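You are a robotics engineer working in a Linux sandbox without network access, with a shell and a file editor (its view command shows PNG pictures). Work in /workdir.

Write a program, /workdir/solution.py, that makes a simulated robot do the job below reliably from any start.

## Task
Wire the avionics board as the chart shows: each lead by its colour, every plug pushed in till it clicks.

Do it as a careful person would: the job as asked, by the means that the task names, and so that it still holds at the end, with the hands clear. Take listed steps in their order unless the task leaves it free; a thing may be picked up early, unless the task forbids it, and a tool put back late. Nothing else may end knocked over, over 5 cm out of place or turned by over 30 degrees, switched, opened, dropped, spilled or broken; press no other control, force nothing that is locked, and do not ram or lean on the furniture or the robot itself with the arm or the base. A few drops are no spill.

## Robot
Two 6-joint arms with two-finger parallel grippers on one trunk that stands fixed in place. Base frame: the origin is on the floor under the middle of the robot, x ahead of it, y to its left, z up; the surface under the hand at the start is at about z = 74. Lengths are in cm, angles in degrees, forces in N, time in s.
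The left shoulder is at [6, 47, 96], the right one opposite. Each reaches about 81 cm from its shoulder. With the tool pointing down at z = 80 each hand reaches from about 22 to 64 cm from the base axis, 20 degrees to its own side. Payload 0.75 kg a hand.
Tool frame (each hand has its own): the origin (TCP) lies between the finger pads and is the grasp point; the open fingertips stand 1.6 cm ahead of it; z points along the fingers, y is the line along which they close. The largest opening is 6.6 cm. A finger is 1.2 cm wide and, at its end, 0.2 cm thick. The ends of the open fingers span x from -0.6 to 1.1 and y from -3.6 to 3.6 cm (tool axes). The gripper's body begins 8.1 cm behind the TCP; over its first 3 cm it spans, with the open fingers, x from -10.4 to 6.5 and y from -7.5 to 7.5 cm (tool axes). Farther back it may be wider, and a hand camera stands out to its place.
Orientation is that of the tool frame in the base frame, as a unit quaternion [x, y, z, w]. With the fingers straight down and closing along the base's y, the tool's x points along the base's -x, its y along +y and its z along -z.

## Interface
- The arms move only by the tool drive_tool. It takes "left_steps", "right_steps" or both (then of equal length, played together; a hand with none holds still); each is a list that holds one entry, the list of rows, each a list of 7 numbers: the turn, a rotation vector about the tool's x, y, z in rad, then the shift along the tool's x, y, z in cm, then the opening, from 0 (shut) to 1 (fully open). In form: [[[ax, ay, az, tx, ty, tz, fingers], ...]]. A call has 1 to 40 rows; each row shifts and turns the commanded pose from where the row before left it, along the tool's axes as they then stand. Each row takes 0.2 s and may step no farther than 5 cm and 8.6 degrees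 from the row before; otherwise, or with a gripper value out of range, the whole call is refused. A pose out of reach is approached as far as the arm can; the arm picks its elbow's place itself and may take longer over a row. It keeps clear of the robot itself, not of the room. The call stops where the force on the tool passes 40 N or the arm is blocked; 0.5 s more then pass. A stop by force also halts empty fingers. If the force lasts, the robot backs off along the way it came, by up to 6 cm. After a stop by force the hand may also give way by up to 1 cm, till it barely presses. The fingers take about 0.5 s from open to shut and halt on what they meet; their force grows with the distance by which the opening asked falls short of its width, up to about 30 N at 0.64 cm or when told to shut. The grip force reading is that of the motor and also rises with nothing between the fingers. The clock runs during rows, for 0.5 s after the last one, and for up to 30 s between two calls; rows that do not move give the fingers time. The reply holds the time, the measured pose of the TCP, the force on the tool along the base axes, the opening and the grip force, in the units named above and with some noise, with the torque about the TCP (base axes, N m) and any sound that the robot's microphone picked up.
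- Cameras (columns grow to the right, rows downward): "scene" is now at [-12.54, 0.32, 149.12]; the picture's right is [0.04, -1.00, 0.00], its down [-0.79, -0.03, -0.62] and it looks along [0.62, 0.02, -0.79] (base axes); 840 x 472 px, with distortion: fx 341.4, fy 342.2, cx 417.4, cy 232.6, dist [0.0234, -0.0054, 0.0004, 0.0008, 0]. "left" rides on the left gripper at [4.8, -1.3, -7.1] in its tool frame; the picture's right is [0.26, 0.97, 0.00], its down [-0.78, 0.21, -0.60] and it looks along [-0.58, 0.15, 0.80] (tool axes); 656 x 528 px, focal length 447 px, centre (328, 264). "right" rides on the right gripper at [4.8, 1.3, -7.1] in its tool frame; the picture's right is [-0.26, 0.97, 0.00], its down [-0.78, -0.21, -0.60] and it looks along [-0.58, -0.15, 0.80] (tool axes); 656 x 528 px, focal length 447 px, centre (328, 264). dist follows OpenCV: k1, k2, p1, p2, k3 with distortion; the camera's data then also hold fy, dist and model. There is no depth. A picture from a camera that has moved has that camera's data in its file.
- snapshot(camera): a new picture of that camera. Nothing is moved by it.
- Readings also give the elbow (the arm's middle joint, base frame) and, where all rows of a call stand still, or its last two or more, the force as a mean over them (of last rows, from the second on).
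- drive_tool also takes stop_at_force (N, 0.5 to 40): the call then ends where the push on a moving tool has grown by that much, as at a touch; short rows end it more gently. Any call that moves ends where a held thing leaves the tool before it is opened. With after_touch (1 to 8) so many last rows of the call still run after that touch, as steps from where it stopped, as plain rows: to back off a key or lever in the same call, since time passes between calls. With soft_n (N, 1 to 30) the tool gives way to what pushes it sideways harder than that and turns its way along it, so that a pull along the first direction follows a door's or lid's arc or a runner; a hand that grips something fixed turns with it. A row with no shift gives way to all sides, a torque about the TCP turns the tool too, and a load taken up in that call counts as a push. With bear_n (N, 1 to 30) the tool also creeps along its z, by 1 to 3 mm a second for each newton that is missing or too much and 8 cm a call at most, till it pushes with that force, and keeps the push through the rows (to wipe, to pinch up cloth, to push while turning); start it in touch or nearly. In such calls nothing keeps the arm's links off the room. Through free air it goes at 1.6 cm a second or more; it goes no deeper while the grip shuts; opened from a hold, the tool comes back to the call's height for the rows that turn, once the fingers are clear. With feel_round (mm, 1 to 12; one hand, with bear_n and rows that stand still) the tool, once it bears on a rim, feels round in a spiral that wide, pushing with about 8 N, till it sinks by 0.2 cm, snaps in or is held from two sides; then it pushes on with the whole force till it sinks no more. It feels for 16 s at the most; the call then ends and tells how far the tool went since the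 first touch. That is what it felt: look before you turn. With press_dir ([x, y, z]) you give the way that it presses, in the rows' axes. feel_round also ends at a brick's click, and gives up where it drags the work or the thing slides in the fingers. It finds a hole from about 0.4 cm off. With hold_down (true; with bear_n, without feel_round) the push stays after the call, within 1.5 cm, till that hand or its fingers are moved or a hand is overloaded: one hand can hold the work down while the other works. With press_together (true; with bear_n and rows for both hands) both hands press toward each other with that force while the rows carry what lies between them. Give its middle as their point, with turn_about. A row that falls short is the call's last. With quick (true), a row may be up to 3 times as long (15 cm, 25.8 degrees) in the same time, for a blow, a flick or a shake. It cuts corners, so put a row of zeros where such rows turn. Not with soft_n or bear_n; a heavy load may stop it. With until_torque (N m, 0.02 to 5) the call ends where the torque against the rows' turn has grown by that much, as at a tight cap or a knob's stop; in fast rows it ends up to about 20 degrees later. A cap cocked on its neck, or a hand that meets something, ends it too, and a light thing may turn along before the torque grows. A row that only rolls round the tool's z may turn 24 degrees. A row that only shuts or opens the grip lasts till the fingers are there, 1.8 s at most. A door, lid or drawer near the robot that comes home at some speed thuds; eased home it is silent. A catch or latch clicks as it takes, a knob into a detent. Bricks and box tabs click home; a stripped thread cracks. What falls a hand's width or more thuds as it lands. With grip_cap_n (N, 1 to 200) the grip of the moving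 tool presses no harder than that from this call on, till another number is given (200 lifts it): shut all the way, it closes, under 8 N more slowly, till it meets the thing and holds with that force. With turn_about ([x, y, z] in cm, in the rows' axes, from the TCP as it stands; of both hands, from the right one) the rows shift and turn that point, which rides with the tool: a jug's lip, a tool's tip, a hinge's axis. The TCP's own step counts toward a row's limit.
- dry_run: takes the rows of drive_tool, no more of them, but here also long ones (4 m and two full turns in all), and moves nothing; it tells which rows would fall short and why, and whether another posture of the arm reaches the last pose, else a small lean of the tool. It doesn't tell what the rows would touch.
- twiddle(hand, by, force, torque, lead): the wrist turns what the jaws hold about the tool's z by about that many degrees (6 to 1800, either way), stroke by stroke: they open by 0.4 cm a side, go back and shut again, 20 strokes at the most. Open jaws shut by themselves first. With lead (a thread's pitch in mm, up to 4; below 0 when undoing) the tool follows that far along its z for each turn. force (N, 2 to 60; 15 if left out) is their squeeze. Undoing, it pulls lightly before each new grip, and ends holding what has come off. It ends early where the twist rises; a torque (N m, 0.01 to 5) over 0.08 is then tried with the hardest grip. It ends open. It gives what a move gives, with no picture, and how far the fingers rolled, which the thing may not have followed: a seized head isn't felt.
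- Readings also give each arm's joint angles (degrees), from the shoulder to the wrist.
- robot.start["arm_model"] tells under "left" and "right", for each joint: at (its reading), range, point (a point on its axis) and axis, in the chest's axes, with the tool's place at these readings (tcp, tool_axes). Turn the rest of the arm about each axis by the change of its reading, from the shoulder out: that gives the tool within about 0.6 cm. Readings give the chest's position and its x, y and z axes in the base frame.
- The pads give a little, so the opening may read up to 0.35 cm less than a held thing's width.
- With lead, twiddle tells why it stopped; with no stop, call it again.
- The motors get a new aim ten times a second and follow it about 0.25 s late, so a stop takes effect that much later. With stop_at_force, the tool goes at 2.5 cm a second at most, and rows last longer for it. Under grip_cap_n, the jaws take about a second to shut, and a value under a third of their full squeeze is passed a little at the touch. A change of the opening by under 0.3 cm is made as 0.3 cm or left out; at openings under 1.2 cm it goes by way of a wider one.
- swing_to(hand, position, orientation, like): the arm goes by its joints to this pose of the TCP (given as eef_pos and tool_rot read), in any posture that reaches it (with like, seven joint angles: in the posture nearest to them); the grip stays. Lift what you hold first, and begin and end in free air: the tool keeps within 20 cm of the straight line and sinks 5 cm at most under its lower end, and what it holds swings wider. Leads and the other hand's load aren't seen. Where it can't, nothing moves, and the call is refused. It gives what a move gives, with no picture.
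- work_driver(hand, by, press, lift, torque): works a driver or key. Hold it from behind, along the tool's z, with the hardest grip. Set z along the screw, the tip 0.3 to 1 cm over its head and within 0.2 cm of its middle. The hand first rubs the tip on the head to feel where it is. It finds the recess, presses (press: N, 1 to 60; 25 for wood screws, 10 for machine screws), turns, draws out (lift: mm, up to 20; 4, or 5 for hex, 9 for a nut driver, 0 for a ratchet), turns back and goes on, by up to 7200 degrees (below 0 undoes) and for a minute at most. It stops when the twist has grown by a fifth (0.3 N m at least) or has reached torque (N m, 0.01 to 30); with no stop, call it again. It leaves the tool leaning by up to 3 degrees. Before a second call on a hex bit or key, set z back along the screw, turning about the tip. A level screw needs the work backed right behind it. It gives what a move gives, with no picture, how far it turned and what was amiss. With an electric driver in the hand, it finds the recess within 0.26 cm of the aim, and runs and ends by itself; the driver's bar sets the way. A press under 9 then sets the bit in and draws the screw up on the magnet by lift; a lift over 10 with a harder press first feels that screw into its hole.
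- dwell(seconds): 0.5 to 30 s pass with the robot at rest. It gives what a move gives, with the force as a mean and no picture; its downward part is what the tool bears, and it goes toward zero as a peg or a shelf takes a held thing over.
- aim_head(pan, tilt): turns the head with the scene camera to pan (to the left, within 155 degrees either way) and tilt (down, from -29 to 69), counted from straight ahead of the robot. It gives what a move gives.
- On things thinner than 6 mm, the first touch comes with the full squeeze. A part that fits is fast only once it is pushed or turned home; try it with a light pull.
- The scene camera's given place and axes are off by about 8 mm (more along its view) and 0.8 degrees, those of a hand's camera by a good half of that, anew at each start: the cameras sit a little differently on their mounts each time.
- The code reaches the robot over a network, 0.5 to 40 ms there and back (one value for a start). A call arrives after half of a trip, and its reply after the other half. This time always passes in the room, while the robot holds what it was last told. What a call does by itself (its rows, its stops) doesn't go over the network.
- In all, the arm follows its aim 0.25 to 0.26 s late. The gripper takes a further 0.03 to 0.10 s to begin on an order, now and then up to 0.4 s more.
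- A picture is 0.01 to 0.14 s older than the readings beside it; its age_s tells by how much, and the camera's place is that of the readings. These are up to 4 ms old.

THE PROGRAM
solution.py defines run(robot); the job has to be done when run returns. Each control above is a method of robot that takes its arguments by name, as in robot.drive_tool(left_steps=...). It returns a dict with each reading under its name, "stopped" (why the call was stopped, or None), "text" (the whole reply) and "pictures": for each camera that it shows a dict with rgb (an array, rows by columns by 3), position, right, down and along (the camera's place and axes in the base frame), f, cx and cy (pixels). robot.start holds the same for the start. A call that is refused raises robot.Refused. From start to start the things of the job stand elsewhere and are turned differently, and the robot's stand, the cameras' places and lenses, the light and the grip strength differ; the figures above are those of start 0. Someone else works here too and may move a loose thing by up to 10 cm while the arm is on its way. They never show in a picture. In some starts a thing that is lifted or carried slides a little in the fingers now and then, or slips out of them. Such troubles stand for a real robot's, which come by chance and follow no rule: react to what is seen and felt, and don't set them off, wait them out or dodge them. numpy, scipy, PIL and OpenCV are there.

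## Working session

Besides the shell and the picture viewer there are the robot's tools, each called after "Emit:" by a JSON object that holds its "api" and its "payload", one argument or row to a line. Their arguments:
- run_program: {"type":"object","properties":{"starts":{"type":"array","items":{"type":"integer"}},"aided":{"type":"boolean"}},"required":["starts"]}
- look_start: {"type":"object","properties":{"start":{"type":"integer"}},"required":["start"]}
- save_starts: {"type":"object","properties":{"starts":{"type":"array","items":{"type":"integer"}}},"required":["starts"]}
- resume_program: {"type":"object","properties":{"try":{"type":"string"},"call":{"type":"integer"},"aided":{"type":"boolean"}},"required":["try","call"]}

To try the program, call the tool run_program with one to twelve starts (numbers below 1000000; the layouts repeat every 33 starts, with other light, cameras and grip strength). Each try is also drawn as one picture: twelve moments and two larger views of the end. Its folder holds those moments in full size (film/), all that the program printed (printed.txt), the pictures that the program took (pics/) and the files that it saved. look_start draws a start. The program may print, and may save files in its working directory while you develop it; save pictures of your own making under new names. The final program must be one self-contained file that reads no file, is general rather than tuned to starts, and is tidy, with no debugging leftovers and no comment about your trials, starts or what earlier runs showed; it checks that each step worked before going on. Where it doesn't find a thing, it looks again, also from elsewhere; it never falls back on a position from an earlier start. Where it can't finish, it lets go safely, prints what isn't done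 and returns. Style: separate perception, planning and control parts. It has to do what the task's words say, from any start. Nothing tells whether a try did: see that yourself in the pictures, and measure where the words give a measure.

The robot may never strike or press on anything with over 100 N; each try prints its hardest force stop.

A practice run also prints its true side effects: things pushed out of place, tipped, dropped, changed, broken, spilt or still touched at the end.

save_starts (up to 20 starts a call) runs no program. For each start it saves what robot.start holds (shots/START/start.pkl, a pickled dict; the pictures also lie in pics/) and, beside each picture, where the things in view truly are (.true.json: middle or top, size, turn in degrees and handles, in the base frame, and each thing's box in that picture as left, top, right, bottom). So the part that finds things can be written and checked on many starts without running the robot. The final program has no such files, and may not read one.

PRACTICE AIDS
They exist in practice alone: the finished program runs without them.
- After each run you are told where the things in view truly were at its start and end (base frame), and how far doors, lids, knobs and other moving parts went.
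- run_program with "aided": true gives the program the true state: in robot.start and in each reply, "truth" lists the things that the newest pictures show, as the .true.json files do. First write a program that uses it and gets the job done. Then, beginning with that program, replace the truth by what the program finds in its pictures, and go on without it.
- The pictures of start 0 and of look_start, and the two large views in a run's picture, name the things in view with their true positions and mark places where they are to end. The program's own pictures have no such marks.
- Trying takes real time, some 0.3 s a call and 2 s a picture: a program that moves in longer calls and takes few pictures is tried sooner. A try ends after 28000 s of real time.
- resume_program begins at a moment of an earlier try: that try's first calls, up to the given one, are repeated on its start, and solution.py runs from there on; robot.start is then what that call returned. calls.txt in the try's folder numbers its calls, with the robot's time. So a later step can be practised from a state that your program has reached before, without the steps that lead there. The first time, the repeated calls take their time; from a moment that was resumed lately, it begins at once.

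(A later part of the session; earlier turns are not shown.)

```bash
cd /workdir && for f in src/f_*.py src/g_*.py; do echo "#### $f"; cat $f; done
```

```text
#### src/f_planning.py

# =============================================================================
# Planning: where the hands may be, and how they get there
# =============================================================================

PINCH = np.array([0.2, 0, 0.9])
PLUG_GRIP = np.array([0, 0, -1.5])
CORD_GRIP = CORD_END - [0, 0, 2.5]
SLANT, CORD_SLANT = 50, 75
TIP_BALLS = 12


def grip_pose(point, slant, across=False):
    """A plug's pose in the tool's frame, pinched at a point, with its pin slanting from the fingers towards the camera."""
    axes = rotation([0, np.radians(slant), 0]) @ rotation([0, 0, np.pi / 2 * across])
    return pose(axes, PINCH) @ pose(None, -point)


def upright(place, azimuth):
    """Pose of a plug that points down, with its width across the azimuth."""
    return pose(tool_axes(azimuth, 0), place)


def hanging_from(cord_end, direction, length):
    """Where the middle of a plug comes to rest on a length of cord that leaves its hold in a direction."""
    bend = angle_between(direction, -UP) / 180
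    aside = unit(direction * [1, 1, 0]) * 4.1 * bend ** 2
    return cord_end + aside - UP * (length - 4.2 * bend ** 2 + MIDDLE[2] - CORD_END[2])


@dataclass
class Stance:
    """A hand's true pose with the arm's joint angles, the balls that it fills, and how awkward it is."""
    side: str
    tool: np.ndarray
    q: np.ndarray
    balls: np.ndarray
    cost: float


def cheapest(options, key=first):
    """The option of the least cost, or None if none is possible."""
    best = min(options, key=key, default=None)
    return None if best is None or key(best) == np.inf else best


def best_stance(stances):
    return cheapest(stances, lambda stance: stance.cost)


def gap_between(balls, others):
    if not len(others):
        return np.inf
    apart = np.linalg.norm(balls[:, None, :3] - others[None, :, :3], axis=2)
    return (apart - balls[:, 3:] - others[:, 3]).min()


def crowding(gap, least, plenty):
    """Cost of a clearance: none from plenty on, and endless under the least."""
    return np.inf if gap < least else 10 * max(0.0, (plenty - gap) / (plenty - least)) ** 2


class Planner:
    """Knows what stands in the room, and rates poses and ways of the hands.

    Up to whim is added to each cost at random, so that a step that has failed is next tried in another way.
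    """
    STAND = ((-20, 0, 70), (40, 70, 15))

    def __init__(self, calibration, wall_y):
        self.calibration, self.chains, self.wall_y = calibration, calibration.chains, wall_y
        self.seated = {}
        self.whim, self.dice = 0.0, np.random.default_rng(0)
        depth = SOCKET_HEIGHT / 2
        modules = [((*middle, -depth), (*size, depth)) for middle, size, _ in MODULES]
        others = [((0, 0, -SOCKET_HEIGHT), (*PLATE_HALF, SOCKET_HEIGHT - PLATE_DEPTH)),
                  ((10.3, 0, 0), (1.2, PLATE_HALF[1], 4.2)), ((29, 0, 0), (10, 24, 30)), ((0, 0, -SOCKET_HEIGHT - 50), (200, 200, 50))]
        self.boxes = np.array(modules + others)

    @property
    def table_z(self):
        return self.calibration.board()[2, 3] - SOCKET_HEIGHT

    def free_sockets(self):
        return [name for name in SOCKETS if name not in self.seated]

    def plug_balls(self, seated):
        """The plugs in these sockets with the first bit of their cords."""
        return np.array([(*self.calibration.socket(name) + height * UP, radius) for name, plug in seated.items()
                         for height, radius in ((0.9, plug.width / 2), (2.0, plug.width / 2), (3.1, 0.35), (4.0, 0.1))]).reshape(-1, 4)

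    def room_gap(self, balls):
        """Least clearance between the balls and what is fixed in the room."""
        def to_boxes(points, boxes):
            beyond = np.abs(points[:, None] - boxes[:, 0]) - boxes[:, 1]
            return (np.linalg.norm(np.maximum(beyond, 0), axis=2) + np.minimum(beyond.max(2), 0)).min(1)

        on_board = to_boxes(carry(inverse(self.calibration.board()), balls[:, :3]), self.boxes)
        nearest = np.minimum.reduce([on_board, to_boxes(balls[:, :3], np.array([self.STAND])), balls[:, 1] - self.wall_y - 1.5])
        return (nearest - balls[:, 3]).min()

    def balls(self, side, tool, q, gap):
        local = gripper_balls(side, gap)
        points = self.chains[side].links(q)[1]
        forearm = [(*points[4] + share * (points[2] - points[4]), 3.5) for share in (0.17, 0.34, 0.5, 0.75, 1)]
        return np.vstack([np.column_stack([carry(tool, local[:, :3]), local[:, 3]]), forearm])

    @staticmethod
    def strain(q):
        """Cost of a posture that nears a joint's stop, the straight elbow or the straight wrist."""
        _, shoulder, elbow, twist, bend, roll = np.degrees(q)
        return (crowding(shoulder, -28, -10) + crowding(-shoulder, -65, -56) + crowding(elbow, 30, 52)
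                + crowding(-elbow, -165, -145) + crowding(-abs(twist), -160, -110) + crowding(bend, 12, 28)
                + crowding(-bend, -120, -108) + crowding(-abs(roll), -167, -145))

    def stance(self, side, tool, gap, others=(), seated=None):
        """Rates a hand's pose among the room, the seated plugs and other stances; the fingertips may touch the room."""
        q = self.chains[side].posture(tool)
        cost = np.inf if q is None else self.strain(q)
        if cost == np.inf:
            return Stance(side, tool, q, np.zeros((0, 4)), cost)
        balls = self.balls(side, tool, q, gap)
        cost += crowding(self.room_gap(balls[TIP_BALLS:]), 0.1, 1.5)
        cost += crowding(gap_between(balls, self.plug_balls(self.seated if seated is None else seated)), -0.4, 1.2)
        cost += max((crowding(gap_between(balls, other.balls), 1.5, 5) for other in others), default=0)
        return Stance(side, tool, q, balls, cost + self.whim * self.dice.random())

    def route(self, starts, goals, gaps, tether, detours):
        """Legs that take the hands from their readings to the goals' with room to spare, or None.

        A leg is a goal for each hand that moves and the height of its arch. tether(tools) tells by how much
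        the lead in hand would be overstretched. The detours are readings to go by if no direct way is free.
        """
        plugs = self.plug_balls(self.seated)

        def room(postures):
            tools = {side: self.calibration.tool(side, postures[side]) for side in SIDES}
            balls = {side: self.balls(side, tools[side], postures[side], gaps[side]) for side in SIDES}
            fixed = min(min(self.room_gap(balls[side]), gap_between(balls[side], plugs)) for side in goals)
            return np.array([fixed, gap_between(*balls.values()), -tether(tools)])

        def shortfall(postures, legs, bearable):
            postures, worst = dict(postures), 0.0
            for ends, lift in legs:
                shares = np.linspace(0, 1, 16)[1:]
                paths = {side: self.chains[side].between(postures[side], ends[side], shares, lift) for side in ends}
                for k in range(len(shares)):
                    postures.update({side: path[k] for side, path in paths.items()})
                    worst = max(worst, (wanted - room(postures)).max())
                    if worst >= bearable:
                        return worst
            return worst

        def direct(postures, ends, bearable):
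            orders = [[ends]] + [[{side: ends[side]} for side in order] for order in permutations(ends) if len(ends) > 1]
            best = (bearable, None)
            for lift, order in product((0, 4, 8, 14), orders):
                legs = [(part, lift) for part in order]
                best = min(best, (shortfall(postures, legs, best[0]), legs), key=first)
                if best[0] <= 0:
                    break
            return best

        wanted = np.minimum.reduce([[2.5, 3.0, 0.0], room(starts), room({**starts, **goals})]) - 0.3
        best = direct(starts, goals, 1.2)
        for via in detours:
            if best[0] < 0.5:
                break
            there = direct(starts, via, best[0])
            onward = direct({**starts, **via}, goals, best[0]) if there[1] else there
            if onward[1]:
                best = (max(there[0], onward[0]), there[1] + onward[1])
        return best[1]
#### src/g_control.py

# =============================================================================
# Control: the arms and the cameras
# =============================================================================

class Setback(Exception):
    """A step didn't work out; the job takes stock and tries again."""


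class Arm:
    """One arm's readings, and the lag by which friction and load keep each joint behind its command."""
    LAG_BACK = np.radians([-0.14, -1.1, -0.33, -0.25, -0.27, -0.13])
    LAG_FORTH = np.radians([0.21, 0.45, 0.33, 0.22, 0.26, 0.26])
    GIVE = np.radians(1 / np.array([6.0, 4.6, 5.5, 1.25, 2.9, 0.25]))

    def __init__(self, side, start):
        self.side = side
        self.chain = Chain(start["arm_model"][side], pose(np.transpose(start["chest axes"]), start["chest position"]))
        self.q = self.commanded = None
        self.driven, self.pressing = np.zeros(6), False
        self.read(start)
        self.opening = 0.0 if self.gap < 2 else min(1.0, self.gap / FULL_GAP)

    def read(self, reply):
        """Takes new readings. In free air they also correct what is believed of the command, which isn't read."""
        self.reported = pose(Rotation.from_quat(reply[self.side + "_tool_rot"]).as_matrix(), reply[self.side + "_eef_pos"])
        before, self.q = self.q, self.chain.solve(self.reported, np.radians(reply[self.side + "_joint angles"])[self.chain.moving])
        self.gap = reply[self.side + "_finger_gap"]
        self.wrench = np.r_[reply[self.side + "_ft_force"], reply[self.side + "_ft_torque"]]
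        if self.commanded is None:
            self.commanded, self.pressing = self.q, False
        elif not self.pressing:
            lag, moved = self.commanded - self.q, np.degrees(abs(self.q - before))
            usual = np.where(self.driven > 0, self.LAG_FORTH, self.LAG_BACK)
            lag += abs(self.driven) * np.interp(moved, (1, 5), (0.6, 1)) * (usual - lag)
            self.commanded = self.q + np.clip(lag, self.LAG_BACK - np.radians(0.4), self.LAG_FORTH + np.radians(0.4))
        self.driven = np.zeros(6)

    def rows_through(self, commands):
        last, rows = self.chain.forward(self.commanded), []
        for command in commands:
            twist = twist_between(last, self.chain.forward(command))
            twist *= min(1.0, 4.9 / max(1e-6, np.linalg.norm(twist[:3])), 0.148 / max(1e-6, np.linalg.norm(twist[3:])))
            rows.append([*map(float, twist[3:]), *map(float, twist[:3]), self.opening])
            last = nudged(last, twist)
        self.commanded = self.chain.solve(last, commands[-1])
        return rows

    def free_rows(self, path):
        """Rows that take the joints through a path in free air, each joint led by its lag."""
        reached, lag, commands = self.q, self.commanded - self.q, []
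        for q in path:
            moves = abs(q - reached) > np.radians(0.08)
            self.driven = np.where(moves, np.sign(q - reached), self.driven)
            lag = np.where(moves, np.where(q > reached, self.LAG_FORTH, self.LAG_BACK), lag)
            reached = np.where(moves, q, reached)
            commands.append(reached + lag)
        return self.rows_through(commands)

    def pressing_rows(self, q, point, force, direction, count):
        """Rows that make a point of the tool press with a force, and with no other, as it moves on in a direction from q."""
        T, J = self.chain.jacobian(q)
        load = self.GIVE * (J.T @ np.r_[force, np.cross(T[:3, :3] @ point, force)]) / 100
        turns = np.linalg.solve(J, np.r_[unit(direction), 0, 0, 0])
        friction = np.interp(np.degrees(turns), (-0.2, 0.2), (0, 1))
        command = q + load + self.LAG_BACK + friction * (self.LAG_FORTH - self.LAG_BACK)
        self.pressing = True
        return self.rows_through(np.linspace(self.commanded, command, count + 1)[1:])

    def relaxing_rows(self, count):
        """Rows that take the push off where the tool now is."""
        return self.rows_through(np.linspace(self.commanded, self.q + (self.LAG_BACK + self.LAG_FORTH) / 2, count + 1)[1:])


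class Hands:
    """Moves both hands in true coordinates and takes pictures."""

    def __init__(self, robot):
        self.robot = robot
        self.arms = {side: Arm(side, robot.start) for side in SIDES}
        self.given_mounts = {side: inverse(arm.reported) @ Picture(robot.start["pictures"][side]).pose for side, arm in self.arms.items()}
        self.calibration = Calibration({side: arm.chain for side, arm in self.arms.items()}, self.given_mounts)
        self.gains = {side: np.ones(3) for side in SIDES}
        self.clicks = 0

    def snapshot(self, camera):
        return self.robot.snapshot(camera=camera)["pictures"][camera]

    def look(self, side):
        """A hand camera's picture. Its given place also tells how far the arm has crept since the last readings."""
        picture, arm = Picture(self.snapshot(side), self.gains[side]), self.arms[side]
        arm.q = arm.chain.solve(picture.pose @ inverse(self.given_mounts[side]), arm.q)
        picture.pose = self.calibration.camera(side, arm.q)
        hide_fingers(picture, self.calibration.mount(side), arm.gap)
        return picture

    def tool(self, side):
        return self.calibration.tool(side, self.arms[side].q)

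    def absorb(self, reply):
        for arm in self.arms.values():
            arm.read(reply)
        self.clicks += "snap" in str(reply.get("heard"))
        return reply

    def drive(self, rows):
        """Plays each hand's rows. A stop makes the measured pose the commanded one."""
        try:
            reply = self.robot.drive_tool(**{side + "_steps": [steps] for side, steps in rows.items()})
        except self.robot.Refused as refusal:
            for side in rows:
                self.arms[side].commanded = self.arms[side].q
            raise Setback(f"a move was refused: {refusal}")
        if reply["stopped"]:
            for side in rows:
                self.arms[side].commanded = None
        return self.absorb(reply)

    def wait(self, seconds):
        self.absorb(self.robot.dwell(seconds=seconds))

    def set_gap(self, side, gap):
        self.arms[side].opening = float(np.clip(gap / FULL_GAP, 0, 1))
        self.drive({side: [[0.0] * 6 + [self.arms[side].opening]]})

    def readings_for(self, side, tool):
        chain = self.arms[side].chain
        q = chain.posture(tool)
        return self.calibration.readings_for(side, tool, self.arms[side].q if q is None else q)

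    def sweep(self, ends, lift=0.0, speed=20.0, smooth=False):
        """Takes the hands to these readings in one go, at a speed in cm a second."""
        count = 1
        for side, end in ends.items():
            arm = self.arms[side]
            path = [arm.q] + arm.chain.between(arm.q, end, np.linspace(0, 1, 9)[1:], lift)
            tools = [arm.chain.forward(q) for q in path]
            twists = np.array([twist_between(a, b) for a, b in zip(tools, tools[1:])])
            pace = max(np.linalg.norm(twists[:, :3], axis=1).max() / (0.2 * speed),
                       np.degrees(np.linalg.norm(twists[:, 3:], axis=1).max()) / 7.5,
                       np.degrees(abs(np.diff(path, axis=0)).max()) / 12)
            count = max(count, int(np.ceil(8 * pace * (1.5 if smooth else 1))))
        shares = np.linspace(0, 1, count + 1)[1:]
        if smooth:
            shares = shares ** 2 * (3 - 2 * shares)
        paths = {side: self.arms[side].chain.between(self.arms[side].q, end, shares, lift) for side, end in ends.items()}
        for done in range(0, count, 40):
            reply = self.drive({side: self.arms[side].free_rows(path[done:done + 40]) for side, path in paths.items()})
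            if reply["stopped"]:
                raise Setback("a move was stopped: " + reply["stopped"])

    def move(self, side, tool, **options):
        self.sweep({side: self.readings_for(side, tool)}, **options)

    def settle(self, side, tool, point, tolerance=0.15, tries=4):
        """Corrects until a point that rides with the tool is where the pose puts it."""
        for _ in range(tries):
            if np.linalg.norm(carry(self.tool(side), point) - carry(tool, point)) < tolerance:
                break
            self.move(side, tool)

    def press(self, side, tool, point, force, slide=(0, 0, 0)):
        """Pushes down (or pulls up) at a point of the tool, with the tool at a true pose that it may have to slide to."""
        direction = 0.15 * np.sign(force[2]) * UP + slide
        reply = self.drive({side: self.arms[side].pressing_rows(self.readings_for(side, tool), point, force, direction, 3)})
        if reply["stopped"]:
            raise Setback("a push was stopped: " + reply["stopped"])

    def relax(self, side):
        arm = self.arms[side]
        if arm.pressing:
            self.drive({side: arm.relaxing_rows(3)})
            arm.pressing = False
```

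```bash
cd /workdir && sed -n 1,330p src/h_skills.py
```

```text
# =============================================================================
# Skills: looking about, taking hold, pushing home
# =============================================================================

@dataclass
class Hold:
    """How a hand has its end of the lead.

    That is the plug's pose in the tool's frame, whether it has only the cord, and by how many degrees the far
    plug turned out to be twisted when it hung free.
    """
    grip: np.ndarray
    by_cord: bool = False
    twist: float = 0.0

    @property
    def across(self):
        return abs(self.grip[1, 0]) > 0.7

    def cord_end(self):
        return PINCH if self.by_cord else carry(self.grip, CORD_END)

    def free_length(self):
        return CORD_LENGTH - (CORD_END[2] - CORD_GRIP[2]) * self.by_cord

    def width(self, plug):
        return CORD_WIDTH if self.by_cord else plug.thickness if self.across else plug.width

    def upright_tool(self, cord_end, azimuth):
        """The tool's pose that has the plug point down, with the cord leaving the hold at a place."""
        axes = upright((0, 0, 0), azimuth) @ inverse(pose(frame_along(self.grip[:3, 2], [0, 1, 0]), self.grip[:3, 3]))
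        return shifted(axes, cord_end - carry(axes, self.cord_end()))


def facing(plug_pose, azimuth):
    """A round plug's pose, rolled to suit a hand that comes along the azimuth."""
    return pose(frame_along(plug_pose[:3, 2], heading(azimuth + 90)), plug_pose[:3, 3])


def flipped(plug_pose):
    return plug_pose @ pose(rotation(np.pi * UP))


class Skills:
    """The single steps of the job. Each checks its own outcome and raises Setback if it failed."""

    def __init__(self, robot):
        self.robot, self.hands = robot, Hands(robot)
        self.calibration, self.arms = self.hands.calibration, self.hands.arms
        self.planner, self.lead, self.holds = None, None, {}

    # ---- getting about

    def stance_now(self, side):
        tool, arm = self.hands.tool(side), self.arms[side]
        return Stance(side, tool, arm.q, self.planner.balls(side, tool, arm.q, arm.gap), 0.0)

    def anchors(self):
        return [self.calibration.socket(name) - CORD_END for name in self.lead.sockets if name in self.planner.seated]

    def overstretch(self, tools):
        if not self.holds:
            return 0
        ends = [carry(tools[side], hold.cord_end()) for side, hold in self.holds.items()] + self.anchors()
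        length = min(hold.free_length() for hold in self.holds.values())
        return max((np.linalg.norm(a - b) - (length - 2) for a, b in permutations(ends, 2)), default=0)

    def detours(self, sides):
        """Readings with the hands above the board, each to its own side."""
        board = self.calibration.board()[:3, 3]
        for height, back, azimuth in product((20, 13), (4, 10), (60, 30)):
            stances = [self.planner.stance(side, pose(tool_axes(-azimuth * OUTWARD[side], 40), board + [-back, 7.5 * OUTWARD[side], height]), 2)
                       for side in sides]
            if all(stance.cost < np.inf for stance in stances):
                yield {stance.side: stance.q for stance in stances}

    def travel(self, tools, **options):
        """Takes hands to true poses by a free way."""
        goals = {side: self.hands.readings_for(side, tool) for side, tool in tools.items()}
        goals = {side: q for side, q in goals.items() if abs(q - self.arms[side].q).max() > np.radians(1.5)}
        if not goals:
            return
        legs = self.planner.route({side: arm.q for side, arm in self.arms.items()}, goals,
                                  {side: arm.gap for side, arm in self.arms.items()}, self.overstretch, self.detours(goals))
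        if legs is None:
            raise Setback("no free way for the " + " and the ".join(goals) + " hand")
        for ends, lift in legs:
            self.hands.sweep(ends, lift, **options)
            self.check_holds()

    @staticmethod
    def rest_pose(side):
        return pose(tool_axes(-25 * OUTWARD[side], 0), (30, 36 * OUTWARD[side], 100))

    def rest(self, *sides):
        self.travel({side: self.rest_pose(side) for side in sides})

    def viewing(self, side, target, axes, distance, dip=0.0):
        """Tool pose from which the camera sees a target at a distance, dip degrees under the picture's middle."""
        spot = carry(self.calibration.mount(side), distance * np.array([0, -np.sin(np.radians(dip)), np.cos(np.radians(dip))]))
        return pose(axes, target - axes @ spot)

    # ---- the board

    def find_board(self):
        for pan, tilt in ((0, 50), (-10, 44), (8, 56)):
            self.hands.absorb(self.robot.aim_head(pan=pan, tilt=tilt))
            picture = Picture(self.hands.snapshot("scene"))
            found = locate_board(picture, USUAL_TABLE_Z)
            if found is not None:
                self.calibration.place_board(found[0], found[1], USUAL_TABLE_Z + SOCKET_HEIGHT, found[2])
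                return locate_table(picture, USUAL_TABLE_Z)
        raise Setback("the board is not to be seen")

    def measure_mount(self, side):
        for turn in (0, 25, -25, 50):
            if turn:
                self.travel({side: self.rest_pose(side) @ pose(rotation(UP * np.radians(turn)))})
            found = fit_fingers(Picture(self.hands.snapshot(side)), self.calibration.mounts[side], self.arms[side].gap)
            if found:
                return self.calibration.place_camera(side, *found)
        raise Setback(f"the {side} camera doesn't show its fingertips")

    def study_board(self, side):
        """Looks at the board from several sides, which calibrates the arm."""
        middle, views, gains = self.calibration.board()[:3, 3], 0, []
        radial = azimuth_of(middle - self.arms[side].chain.shoulder)
        for turn, tilt, distance, dip in ((0, -5, 30, 0), (50, -15, 24, 0), (40, 42, 22, 16), (-35, 42, 22, 16), (-30, 5, 22, 0)):
            axes = tool_axes(radial + turn * OUTWARD[side], tilt)
            stance = best_stance(
                self.planner.stance(side, self.viewing(side, middle + [-back, aside * OUTWARD[side], 0], axes, distance, dip), FULL_GAP)
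                for back in (0, 3) for aside in (2, 6, 10))
            if stance:
                self.travel({side: stance.tool})
                picture = self.hands.look(side)
                if self.calibration.observe(side, self.arms[side].q, picture, self.planner.free_sockets(), 5):
                    views += 1
                    gains.append(colour_gains(picture, self.calibration.board()))
        gains = [g for g in gains if g is not None]
        if views < 3 or not gains:
            raise Setback(f"the {side} camera doesn't show the sockets")
        self.hands.gains[side] = self.hands.gains[side] * np.median(gains, 0)

    def get_ready(self):
        for side in SIDES:
            self.arms[side].opening = 1.0
        self.hands.sweep({side: self.hands.readings_for(side, self.rest_pose(side)) for side in SIDES}, lift=3)
        self.planner = Planner(self.calibration, self.find_board())
        for side in SIDES:
            self.measure_mount(side)
            self.study_board(side)
            self.rest(side)

    # ---- taking a lead from the table

    def survey(self, side, x, aside):
        """A picture from above of a place on the table, aside from the board's middle; None if the arm can't take one."""
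        target = np.array([x, self.calibration.board()[1, 3] + OUTWARD[side] * aside, self.planner.table_z])
        stance = best_stance(
            self.planner.stance(side, self.viewing(side, target, tool_axes(turn * OUTWARD[side], tilt), 36), FULL_GAP)
            for turn in (10, -10, -30) for tilt in (-30, -20, -10, 0, 10))
        if stance is None:
            return None
        self.arms[side].opening = 1.0
        self.travel({side: stance.tool, OTHER[side]: self.rest_pose(OTHER[side])})
        return self.hands.look(side)

    def level_tool(self, plug_pose, grip, floor_z):
        """The tool's pose above a lying plug for a grip, with the fingertips clear of the floor."""
        tool = min((T @ inverse(grip) for T in (plug_pose, flipped(plug_pose))), key=lambda T: T[2, 2])
        return shifted(tool, UP * max(0.0, floor_z + 0.03 - carry(tool, np.vstack(finger_parts(0)))[:, 2].min()))

    def table_grasps(self, side, sighting):
        """Costed ways to take a lying plug: the grip and the tool's pose."""
        plug, on_edge = self.lead.plug, lies_on_edge(self.lead.plug, sighting.pose)
        lying = lying_pose(sighting.middle, sighting.pose[:3, 2], on_edge)
        for slant, extra in ((SLANT, 0), (70, 16), (90, 14), (110, 18)):
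            grip = grip_pose(PLUG_GRIP if slant == SLANT else MIDDLE, slant, on_edge)
            tool = self.level_tool(lying, grip, sighting.middle[2] - (plug.width if on_edge else plug.thickness) / 2)
            cost = extra + sum(self.planner.stance(side, shifted(tool, UP * up), plug.width + 1.3).cost for up in (0, 6)) / 2
            yield cost, shifted(grip, (lying[:3, 3] - (tool @ grip)[:3, 3]) @ tool[:3, :3]), tool

    def take_from_table(self, side, sighting):
        plug, on_edge = self.lead.plug, lies_on_edge(self.lead.plug, sighting.pose)
        on_table = floor_depth(self.calibration.board(), sighting.middle) == SOCKET_HEIGHT
        doubt = lying_doubt(on_edge, 0.25 if on_table else 0.8, 1.2, 8, 3 if on_table else 10)
        for height in (6, 2):
            grasp = cheapest(self.table_grasps(side, sighting))
            if grasp is None:
                raise Setback("the plug lies out of reach")
            self.arms[side].opening = (plug.width + (2.5 if height > 3 else 1.3)) / FULL_GAP
            if height > 3:
                self.travel({side: shifted(grasp[2], UP * height), OTHER[side]: self.rest_pose(OTHER[side])})
            else:
                self.hands.move(side, shifted(grasp[2], UP * height))
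            sighting = find_plug(self.hands.look(side), self.lead, Sighting(sighting.pose, doubt),
                                 [lying_doubt(on_edge, 0.5, 1.2, 16, 10)], 0.6)
            if sighting is None:
                raise Setback("the plug isn't where it was")
            doubt = lying_doubt(on_edge, 0.15, 0.3, 4, 3)
        _, grip, tool = cheapest(self.table_grasps(side, sighting)) or grasp
        self.hands.settle(side, shifted(tool, UP * 1.2), PINCH, 0.2, 2)
        self.hands.move(side, tool, speed=5)
        self.hands.settle(side, tool, PINCH, 0.2, 2)
        self.close_on(side, Hold(inverse(self.hands.tool(side)) @ tool @ grip))
        self.hands.move(side, shifted(self.hands.tool(side), UP * 6), speed=6)
        self.measure_hold(side, self.hands.look(side))

    # ---- what is in hand

    def has_hold(self, side, hold):
        width = hold.width(self.lead.plug)
        return width - (0.33 if hold.by_cord else 0.3) < self.arms[side].gap < width + (0.15 if hold.by_cord else 0.02)

    def forget_lost_holds(self):
        """Gives the hands whose fingers have closed on nothing since they took hold."""
        lost = [side for side, hold in self.holds.items()
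                if self.arms[side].gap < hold.width(self.lead.plug) - (0.33 if hold.by_cord else 0.45)]
        for side in lost:
            del self.holds[side]
        return lost

    def check_holds(self):
        for side in self.forget_lost_holds():
            raise Setback(f"the lead has slipped from the {side} hand")

    def close_on(self, side, hold):
        """Shuts a hand. A flat plug may turn between the fingers as they meet it."""
        hold.grip[1, 3] = 0
        self.hands.set_gap(side, 0)
        for result in (hold, Hold(hold.grip @ pose(rotation(UP * np.pi / 2)), hold.by_cord)):
            if self.has_hold(side, result):
                self.holds[side] = result
                return
        gap = self.arms[side].gap
        self.hands.set_gap(side, self.lead.plug.width + 1.3)
        raise Setback(f"the {side} fingers closed to {gap:.2f} cm")

    def measure_hold(self, side, picture, least=0.55):
        """Updates where the plug sits in the fingers. Tells whether the picture showed it."""
        self.check_holds()
        hold, tool = self.holds[side], self.hands.tool(side)
        square = pose(frame_along(hold.grip[:3, 2] * [1, 0, 1], [0, 1, 0]), hold.grip[:3, 3] * [1, 0, 1])
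        if hold.across:
            square = square @ pose(rotation(UP * np.pi / 2))
        doubts = [spread((0.04, shift, shift), (turn, 1.5, 1.5)) if hold.across else spread((shift, 0.04, shift), (1.5, turn, 1.5))
                  for shift, turn in ((0.25, 4), (0.4, 12), (0.8, 28))]
        seen = find_plug(picture, self.lead, Sighting(tool @ square, doubts[0]), doubts[1:], least)
        if seen:
            hold.grip = inverse(tool) @ seen.pose
        return seen is not None

    @staticmethod
    def drawn_back(tool, share=1.0):
        return shifted(tool, share * (1.5 * UP - 3.5 * tool[:3, 2]))

    def let_go(self, side):
        """Opens a hand and draws it back."""
        hold = self.holds.pop(side)
        self.hands.set_gap(side, hold.width(self.lead.plug) + (2 if hold.by_cord else 0.8))
        self.hands.move(side, self.drawn_back(self.hands.tool(side)), speed=10)

    # ---- from hand to hand

    def free_end(self, tool, hold):
        """Where the far plug should hang from a hand that alone has the lead."""
        plug = tool @ hold.grip
        middle = hanging_from(carry(tool, hold.cord_end()), -plug[:3, 2], hold.free_length())
        return upright(middle + UP * MIDDLE[2], azimuth_of(plug[:3, 1]) - 90 + hold.twist)

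    def hanging_grasps(self, side, plug_pose, grip, others, azimuths):
        """Stances in which a hand would have a hanging plug by this grip."""
        plugs = [facing(plug_pose, a) for a in azimuths] if self.lead.plug.round else [plug_pose, flipped(plug_pose)]
        for plug in plugs:
            tool = plug @ inverse(grip)
            stance = self.planner.stance(side, tool, 4, others)
            if stance.cost < np.inf:
                stance.cost += self.planner.stance(side, self.stand_off(tool, 8), 4, others).cost / 2
            yield stance

    @staticmethod
    def stand_off(tool, distance):
        return shifted(tool, distance * (0.25 * UP - unit(tool[:3, 2] * [1, 1, 0])))

    def passing(self, holder, grip):
        """Tool poses for both hands, with the lead's free end over the board and the other hand on it by this grip."""
        hold, board, taker = self.holds[holder], self.calibration.board()[:3, 3], OTHER[holder]
        options = []
        for back, aside, azimuth in product((4, 9), (-5, 2, 9), range(-20, 101, 20)):
            axes = pose(tool_axes(-azimuth * OUTWARD[holder], 30))
            place = np.array([max(30, board[0] - back), board[1] + aside, board[2] + 15])
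            stance = self.planner.stance(holder, shifted(axes, place - carry(self.free_end(axes, hold), MIDDLE)), 1.2)
            if stance.cost < 15:
                azimuths = -OUTWARD[taker] * np.arange(0, 101, 20)
                grasps = self.hanging_grasps(taker, self.free_end(stance.tool, hold), grip, [stance], azimuths)
                options += [(stance.cost + grasp.cost, stance.tool, grasp.tool) for grasp in grasps]
        best = cheapest(options)
        if best is None:
            raise Setback("no place to pass the lead")
        return best[1:]

    def hoist(self, side, goal):
        """Lifts the lead to the goal's height, as near above where it lies as the arm can."""
        now = self.hands.tool(side)
        back = -(now @ self.holds[side].grip)[:3, 2] * [1, 1, 0]
        options = []
        for ahead, share, tilt in product((0, 8, 16), (0, 0.3, 0.6), (0, 15, 30)):
            place = (1 - share) * (now[:3, 3] + ahead * back) + share * goal[:3, 3]
            tool = pose(tool_axes(azimuth_of(now[:3, 1]) - 90, tilt), (*place[:2], goal[2, 3]))
            options.append((self.planner.stance(side, tool, 1.2).cost + 10 * share - 0.1 * ahead, tool))
        best = cheapest(options)
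        if best:
            self.travel({side: best[1]}, speed=12, smooth=True)

    def pass_free_end(self, holder, wanted):
        """Lets the lead hang from one hand, and takes its free end with the other."""
        taker, hold = OTHER[holder], self.holds[holder]
        for _ in range(3):
            high, low = self.passing(holder, wanted.grip)
            if self.hands.tool(holder)[2, 3] < high[2, 3] - 8:
                self.hoist(holder, high)
            self.travel({holder: high}, speed=20, smooth=True)
            foreseen = self.free_end(self.hands.tool(holder), hold)
            seen = self.spot_hanging(taker, Sighting(foreseen, spread((1.3, 1.3, 0.8), (5, 5, 30))), low)
            if not self.lead.plug.round:
                hold.twist += (azimuth_of(seen.pose[:3, 1]) - azimuth_of(foreseen[:3, 1]) + 90) % 180 - 90
            stance = self.grasp_for(taker, seen, wanted, low, (0, -20, 20))
            if stance and stance.cost < 20:
                return self.take_hanging(taker, seen, wanted, stance.tool)
```

```bash
cd /workdir && sed -n 330,640p src/h_skills.py
```

```text
                return self.take_hanging(taker, seen, wanted, stance.tool)
            self.rest(taker)
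        raise Setback("the plug hangs out of reach")

    def grasp_for(self, side, seen, wanted, tool, turns=(0,)):
        """The best stance for taking a hanging plug; a round one from about where this tool pose is."""
        azimuths = azimuth_of(tool[:3, 2]) + np.array(turns)
        straight = upright(seen.middle + UP * MIDDLE[2], azimuth_of(seen.pose[:3, 1]) - 90)
        options = [replace(stance, cost=stance.cost + 0.3 * angle_between(plug[:3, 2], seen.pose[:3, 2])
                           + 0.03 * angle_between(stance.tool[:3, 2], tool[:3, 2]))
                   for plug in (seen.pose, blend(seen.pose, straight, 0.5))
                   for stance in self.hanging_grasps(side, plug, wanted.grip, [self.stance_now(OTHER[side])], azimuths)]
        return best_stance(options)

    def vantage(self, side, middle, azimuth):
        """A tool pose from which a hanging plug shows from above, and against the mat if may be; or None."""
        board, holder, options = self.calibration.board(), self.stance_now(OTHER[side]), []
        for turn, (tilt, distance) in product(range(-60, 61, 20), ((25, 23), (35, 22), (15, 27))):
            tool = self.viewing(side, middle, tool_axes(azimuth + turn, tilt), distance, 14)
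            sight = middle - (tool @ self.calibration.mount(side))[:3, 3]
            ground = [middle + sight * (board[2, 3] - depth - middle[2]) / sight[2] for depth in (-2, 0, 2, 4)]
            bright = sum(floor_depth(board, place) == 0 or not 22 < place[0] < board[0, 3] + 16 for place in ground)
            options.append((self.planner.stance(side, tool, FULL_GAP, [holder]).cost + 2 * bright + 0.04 * abs(turn), tool))
        return (cheapest(options) or (0, None))[1]

    def spot_hanging(self, side, expected, tool):
        """Finds the free end, from the side and from above; a flat plug's turn shows best from above."""
        views = [self.stand_off(tool, 10), self.vantage(side, expected.middle, azimuth_of(tool[:3, 2]))]
        for view in views if self.lead.plug.round else views[::-1]:
            if view is not None:
                self.arms[side].opening = 1.0
                self.travel({side: view})
                seen = self.watch_hanging(side, expected, [spread(2, (16, 16, 30))], 0.8, 0.66)
                if seen:
                    return seen
        raise Setback("the hanging plug is not to be seen")

    def watch_hanging(self, side, expected, widenings, tolerance, least):
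        """A sighting of a hanging plug that agrees with the one before, so that it has stopped swinging; or None."""
        last, misses = expected if expected.mark else None, 0
        for pause in (0.5, 1.3, 0.8, 2.2, 1.7, 3.1, 2.5, 3.5):
            self.check_holds()
            seen = find_plug(self.hands.look(side), self.lead, expected, widenings, least)
            if seen and last and np.linalg.norm(seen.middle - last.middle) < tolerance:
                return seen
            last, misses = seen or last, misses + (seen is None)
            if misses == 2:
                return None
            self.hands.wait(pause)
        raise Setback("the hanging plug doesn't come to rest")

    def take_hanging(self, side, seen, wanted, tool):
        """Closes in on a hanging plug, or on its cord, from near this tool pose, and takes it."""
        sink = UP * (CORD_GRIP[2] - PLUG_GRIP[2]) * wanted.by_cord
        self.arms[side].opening = 4 / FULL_GAP
        self.travel({side: shifted(self.stand_off(tool, 9), sink)})
        for distance, tolerance in ((4.5, 0.7), (0, 0.45))[:1 if wanted.by_cord else 2]:
            self.hands.move(side, shifted(self.stand_off(tool, distance), sink), speed=12)
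            expected = Sighting(seen.pose, 4 * seen.covariance + spread(0.3, (2, 2, 6)), seen.mark)
            seen = self.watch_hanging(side, expected, [spread(0.9, (12, 12, 25))], tolerance, 0.6) or expected
            stance = self.grasp_for(side, seen, wanted, tool)
            if not seen.mark or stance is None or angle_between(stance.tool[:3, 2], tool[:3, 2]) > 50:
                raise Setback("the hanging plug is not where it can be taken")
            tool = stance.tool
        self.hands.settle(side, tool, PINCH, 0.2, 3)
        self.close_on(side, Hold(inverse(self.hands.tool(side)) @ tool @ wanted.grip, wanted.by_cord))
        if not wanted.by_cord:
            self.measure_hold(side, self.hands.look(side))

    def take_over(self, helper, wanted):
        """With one end seated, takes the plug that dangles under the helper's fingers; the helper lets go."""
        hold, taker, anchor = self.holds[helper], OTHER[helper], self.anchors()[0]
        options = []
        for bearing, (radius, height), azimuth in product(range(90, 271, 30), ((9, 10), (5, 12)), range(20, 121, 20)):
            place = anchor + radius * heading(bearing) + height * UP
            stance = self.planner.stance(helper, hold.upright_tool(place, -azimuth * OUTWARD[helper]), CORD_WIDTH)
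            if stance.cost < 15:
                cord = np.column_stack([np.linspace(anchor, place, 8)[:6], np.zeros(6)])
                for grasp in self.hanging_grasps(taker, stance.tool @ hold.grip, wanted.grip, [stance],
                                                 -OUTWARD[taker] * np.arange(0, 121, 20)):
                    if grasp.cost < np.inf:
                        options.append((stance.cost + grasp.cost + crowding(gap_between(grasp.balls, cord), -9, 3), stance.tool, grasp.tool))
        best = cheapest(options)
        if best is None:
            raise Setback("no place to take the plug over")
        self.travel({helper: best[1]}, speed=15)
        self.arms[taker].opening = 4.5 / FULL_GAP
        self.travel({taker: self.stand_off(best[2], 9)})
        expected = Sighting(self.hands.tool(helper) @ hold.grip, spread(0.9, (8, 8, 25)))
        seen = self.watch_hanging(taker, expected, [spread(1.2, (16, 16, 30))], 0.8, 0.55)
        stance = seen and self.grasp_for(taker, seen, wanted, best[2], (0, -20, 20))
        if not stance:
            raise Setback("the plug under the other hand can't be taken")
        self.take_hanging(taker, seen, wanted, stance.tool)
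        self.let_go(helper)
        self.rest(helper)

    def release_end(self, side):
        """With the lead in both hands, brings one hand under the other and lets its end hang."""
        keeper, hold = OTHER[side], self.holds[side]
        high, low = self.passing(keeper, grip_pose(PLUG_GRIP, SLANT))
        end = carry(self.free_end(high, self.holds[keeper]), CORD_END)
        low = shifted(low, end - carry(low, hold.cord_end()))
        if self.hands.tool(side)[2, 3] > self.hands.tool(keeper)[2, 3] - 8:
            level = (high[2, 3] - low[2, 3]) / 2
            self.travel({keeper: shifted(high, [0, 7 * OUTWARD[keeper], -level]), side: shifted(low, [0, 7 * OUTWARD[side], level])})
        self.travel({keeper: high, side: low}, speed=12)
        self.let_go(side)

    # ---- plugging in

    def seatings(self, side, socket, grip, seated):
        """Stances with a plug in this grip home in the socket."""
        board = azimuth_of(self.calibration.board()[:3, 0])
        if self.lead.plug.round:
            grip = pose(frame_along(grip[:3, 2], [0, 1, 0]), grip[:3, 3])
        gap = Hold(grip).width(self.lead.plug) + 0.5
        for azimuth in range(-100, 101, 10) if self.lead.plug.round else (0, 180):
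            tool = upright(self.calibration.socket(socket), board + azimuth) @ inverse(grip)
            yield self.planner.stance(side, tool, gap, seated=seated)

    def waiting_places(self, side, holds, working):
        """Costed poses in which a hand keeps its end near while the other works in the given stance."""
        hold, now = holds[side], self.hands.tool(side)[:3, 3]
        others = [working] + [self.planner.stance(working.side, shifted(working.tool, up * UP - back * working.tool[:3, 2]), 2)
                              for up, back in ((7, 0), (1.5, 3.5))]
        anchor = carry(working.tool, holds[working.side].cord_end())
        rings = ((12, 8), (9, 11)) if hold.by_cord else ((14, 6), (12, 10))
        for bearing, (radius, height), azimuth in product(range(30, 211, 30), rings, range(-10, 111, 30)):
            place = anchor + radius * heading(bearing * OUTWARD[side]) + height * UP
            stance = self.planner.stance(side, hold.upright_tool(place, -azimuth * OUTWARD[side]), 1.2, others)
            yield stance.cost + 0.05 * np.linalg.norm(place - now), stance.tool

    def go_to_work(self, working, hold, tool):
        """Brings a hand to a pose near its working stance, and the other to rest or, with its end, to a place to wait."""
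        side, other = working.side, OTHER[working.side]
        if other not in self.holds:
            return self.travel({side: tool, other: self.rest_pose(other)}, speed=15)
        places = sorted(self.waiting_places(other, {**self.holds, side: hold}, working), key=first)
        if places[0][0] == np.inf:
            raise Setback("no room for the other hand")
        self.travel({side: tool, other: places[0][1]}, speed=15)

    def plug_in(self, side, socket):
        working = best_stance(self.seatings(side, socket, self.holds[side].grip, self.planner.seated))
        if working is None:
            raise Setback(f"the {side} hand can't get at {socket}")
        self.go_to_work(working, self.holds[side], shifted(working.tool, 7 * UP))
        self.push_home(side, socket, azimuth_of((working.tool @ self.holds[side].grip)[:3, 1]) - 90)
        self.let_go(side)
        self.rest(side)

    def tip_offset(self, side, socket):
        """Where the held plug's tip is, seen from the socket's mouth."""
        return carry(self.hands.tool(side) @ self.holds[side].grip, self.lead.plug.tip) - self.calibration.socket(socket)

    def tool_for_tip(self, side, socket, azimuth, offset):
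        """The tool's pose with the held plug upright and its tip at an offset from the socket's mouth."""
        shoulder = self.calibration.socket(socket) + offset + self.lead.plug.tip
        return upright(shoulder, azimuth) @ inverse(self.holds[side].grip)

    def take_aim(self, side, socket, azimuth):
        """Brings the plug just over the socket, and sees where both truly are."""
        self.hands.move(side, self.tool_for_tip(side, socket, azimuth, 0.9 * UP), speed=10)
        picture = self.hands.look(side)
        shown = self.measure_hold(side, picture, 0.75)
        if not self.calibration.observe(side, self.arms[side].q, picture, [socket], 1):
            self.calibration.observe(side, self.arms[side].q, picture, self.planner.free_sockets(), 2)
        for height in (5, 9):
            if not shown:
                self.hands.move(side, self.tool_for_tip(side, socket, azimuth, height * UP), speed=10)
                shown = self.measure_hold(side, self.hands.look(side))
        if not shown:
            raise Setback("the plug is not to be seen in the fingers")
        plug = self.lead.plug
        if self.planner.stance(side, self.tool_for_tip(side, socket, azimuth, 0.3 * UP - plug.tip), plug.width).cost == np.inf:
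            raise Setback("the plug has shifted in the fingers")
        if self.tip_offset(side, socket)[2] > 2:
            self.hands.move(side, self.tool_for_tip(side, socket, azimuth, 0.9 * UP), speed=10)
        self.hands.settle(side, self.tool_for_tip(side, socket, azimuth, 0.25 * UP), carry(self.holds[side].grip, plug.tip), 0.13)

    def push_home(self, side, socket, azimuth):
        """From above the socket: pushes the plug in till it clicks."""
        clicks = self.hands.clicks
        for radius in (0.16, 0.28, 0.38):
            self.take_aim(side, socket, azimuth)
            try:
                if self.feel_for_mouth(side, socket, azimuth, radius):
                    self.bear_down(side, socket, azimuth)
            except Setback as setback:
                print(f"{self.lead.colour} lead: {setback}")
            self.hands.relax(side)
            if self.hands.clicks > clicks:
                self.planner.seated[socket] = self.lead.plug
                return
            self.draw_out(side, socket)
        raise Setback(f"no click from {socket}")

    def feel_for_mouth(self, side, socket, azimuth, radius):
        """Slides the pin about under a light push. Tells whether it has sunk into the socket."""
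        tip, lead_on = carry(self.holds[side].grip, self.lead.plug.tip), np.zeros(3)
        for spot in [np.zeros(3)] * 3 + [radius * heading(azimuth + a) for a in range(30, 360, 60)]:
            now = self.tip_offset(side, socket)
            slide = (spot - now) * [1, 1, 0] * (-0.2 < now[2] < 0.1)
            tool = self.tool_for_tip(side, socket, azimuth, spot + lead_on + UP * min(now[2], -0.1))
            self.hands.press(side, tool, tip, -6 * UP, slide)
            now = self.tip_offset(side, socket)
            if now[2] < -0.36:
                return True
            lead_on = np.clip(lead_on + 0.4 * (spot - now) * [1, 1, 0], -0.25, 0.25)
        return False

    def bear_down(self, side, socket, azimuth):
        """With the pin in the socket: pushes harder and harder, easing any push from the side, and rocks a plug that jams."""
        plug, clicks = self.lead.plug, self.hands.clicks
        tip, entry, sideways = carry(self.holds[side].grip, plug.tip), self.tip_offset(side, socket) * [1, 1, 0], np.zeros(3)
        steps = [(10, 0, 0), (15, 0, 0), (20, 0, 0), (20, 0, 0), (22, 2, 0), (22, -2, 0), (22, 0, 2.5), (22, 0, -2.5),
                 (26, 3.5, 0), (26, -3.5, 0), (29, 0, 0)]
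        for newtons, lean, nod in steps:
            offset = entry + self.tip_offset(side, socket) * UP
            pivot = pose(None, self.calibration.socket(socket) + offset)
            rock = pose(rotation(np.radians(lean) * heading(azimuth) + np.radians(nod) * heading(azimuth + 90)))
            tool = pivot @ rock @ inverse(pivot) @ self.tool_for_tip(side, socket, azimuth, offset)
            self.hands.press(side, tool, tip, sideways - newtons * UP)
            now, felt = self.tip_offset(side, socket), self.arms[side].wrench[:3] * [1, 1, 0]
            if self.hands.clicks > clicks and (now[2] < 0.07 - plug.pin_length or nod):
                return
            if np.linalg.norm(now[:2]) > 0.5:
                raise Setback(f"the plug has slid off {socket}")
            sideways = np.clip(sideways + 0.7 * felt * ramp(np.linalg.norm(felt), 4, 8), -12, 12)

    def draw_out(self, side, socket):
        """Pulls the held plug straight up, rocking it if need be, till its pin is clear of the socket."""
        start, tip = self.hands.tool(side), carry(self.holds[side].grip, self.lead.plug.tip)
        for newtons, lean in ((5, 0), (10, 0), (15, 0), (18, 2), (18, -2), (22, 0), (26, 3), (26, -3), (32, 0)):
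            if self.tip_offset(side, socket)[2] < -0.1:
                rock = pose(rotation(np.radians(lean) * np.cross(self.holds[side].grip[:3, 2], [0, 1, 0])))
                tool = shifted(start, (self.hands.tool(side) - start)[:3, 3] * UP) @ pose(None, tip) @ rock @ pose(None, -tip)
                self.hands.press(side, tool, tip, newtons * UP)
        self.hands.relax(side)
        self.check_holds()
        if self.tip_offset(side, socket)[2] < -0.1:
            raise Setback(f"the plug is stuck in {socket}")
        self.hands.move(side, shifted(self.hands.tool(side), 2 * UP), speed=8)

    def unplug(self, socket, hold, working):
        """Takes a seated plug in the given stance and pulls it out."""
        side, plug = working.side, self.lead.plug
        self.arms[side].opening = (hold.width(plug) + 1) / FULL_GAP
        self.go_to_work(working, hold, self.drawn_back(working.tool, 1.3))
        self.hands.move(side, self.drawn_back(working.tool, 0.6), speed=10)
        seen = find_plug(self.hands.look(side), self.lead, Sighting(working.tool @ hold.grip, spread(0.2, 1.5)))
        if seen is None:
            raise Setback(f"the plug in {socket} is not to be seen")
        tool = shifted(working.tool, seen.middle - carry(working.tool @ hold.grip, MIDDLE))
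        self.hands.settle(side, tool, PINCH, 0.12)
        self.close_on(side, Hold(inverse(self.hands.tool(side)) @ tool @ hold.grip))
        try:
            self.draw_out(side, socket)
        except Setback:
            if side in self.holds:
                self.hands.relax(side)
                self.let_go(side)
            raise
        del self.planner.seated[socket]
        self.hands.move(side, shifted(self.hands.tool(side), 4 * UP), speed=10)
        self.measure_hold(side, self.hands.look(side))

    # ---- looking the work over, and giving up

    def open_holes(self, side):
        """The sockets that show empty from above though a plug has clicked in them."""
        board = self.calibration.board()[:3, 3]
        stance = best_stance(
            self.planner.stance(side, self.viewing(side, board + [0, 5 * OUTWARD[side], 0], tool_axes(-turn * OUTWARD[side], tilt), 30, 12), FULL_GAP)
            for turn in (0, 20, 40) for tilt in (-10, 5))
        if stance is None:
            return []
        self.arms[side].opening = 1.0
        self.travel({side: stance.tool})
        picture, empty = self.hands.look(side), []
        self.rest(side)
        spots = picture.on_level(dark_spots(picture), board[2])
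        for lead, name in ((lead, name) for lead in CHART for name in lead.sockets if name in self.planner.seated):
            mouth = self.calibration.socket(name)
            if (np.linalg.norm(spots - mouth, axis=1) < 0.5).any():
                if find_plug(picture, lead, Sighting(upright(mouth, 0), spread(0.3, 2))) is None:
                    empty.append(name)
        return empty

    def lay_down(self):
        """Lays the lead out on the mat, away from its edge; or, with one end seated, lowers the other. Then lets go."""
        if len(self.holds) == 2:
            self.release_end(min(SIDES, key=lambda side: self.hands.tool(side)[2, 3]))
        board, anchors = self.calibration.board(), self.anchors()
        for side, hold in list(self.holds.items()):
            places = ([anchors[0] + 12 * heading(bearing) for bearing in range(0, 360, 30)] if anchors
                      else [np.array([x, board[1, 3] + aside * OUTWARD[side], 0]) for x in (34, 38) for aside in (27, 33)])
            approach, options = (5 * UP if anchors else np.array([18, 0, 20])), []
            for place, azimuth, height in product(places, (180, 150, 210), (1, 3)):
                floor_z = board[2, 3] - floor_depth(board, place)
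                tool = self.level_tool(lying_pose((*place[:2], floor_z + height), heading(azimuth), hold.across), hold.grip, floor_z)
                cost = sum(self.planner.stance(side, shifted(tool, way), 3).cost for way in (0, approach))
                options.append((cost + 2 * tool[2, 3] + abs(azimuth - 180) / 10, tool))
            best = cheapest(options)
            if best:
                self.travel({side: shifted(best[1], approach + 8 * UP * (not anchors))}, speed=15, smooth=True)
                self.hands.move(side, shifted(best[1], approach), speed=8)
                self.hands.move(side, best[1], speed=8)
            self.let_go(side)
```

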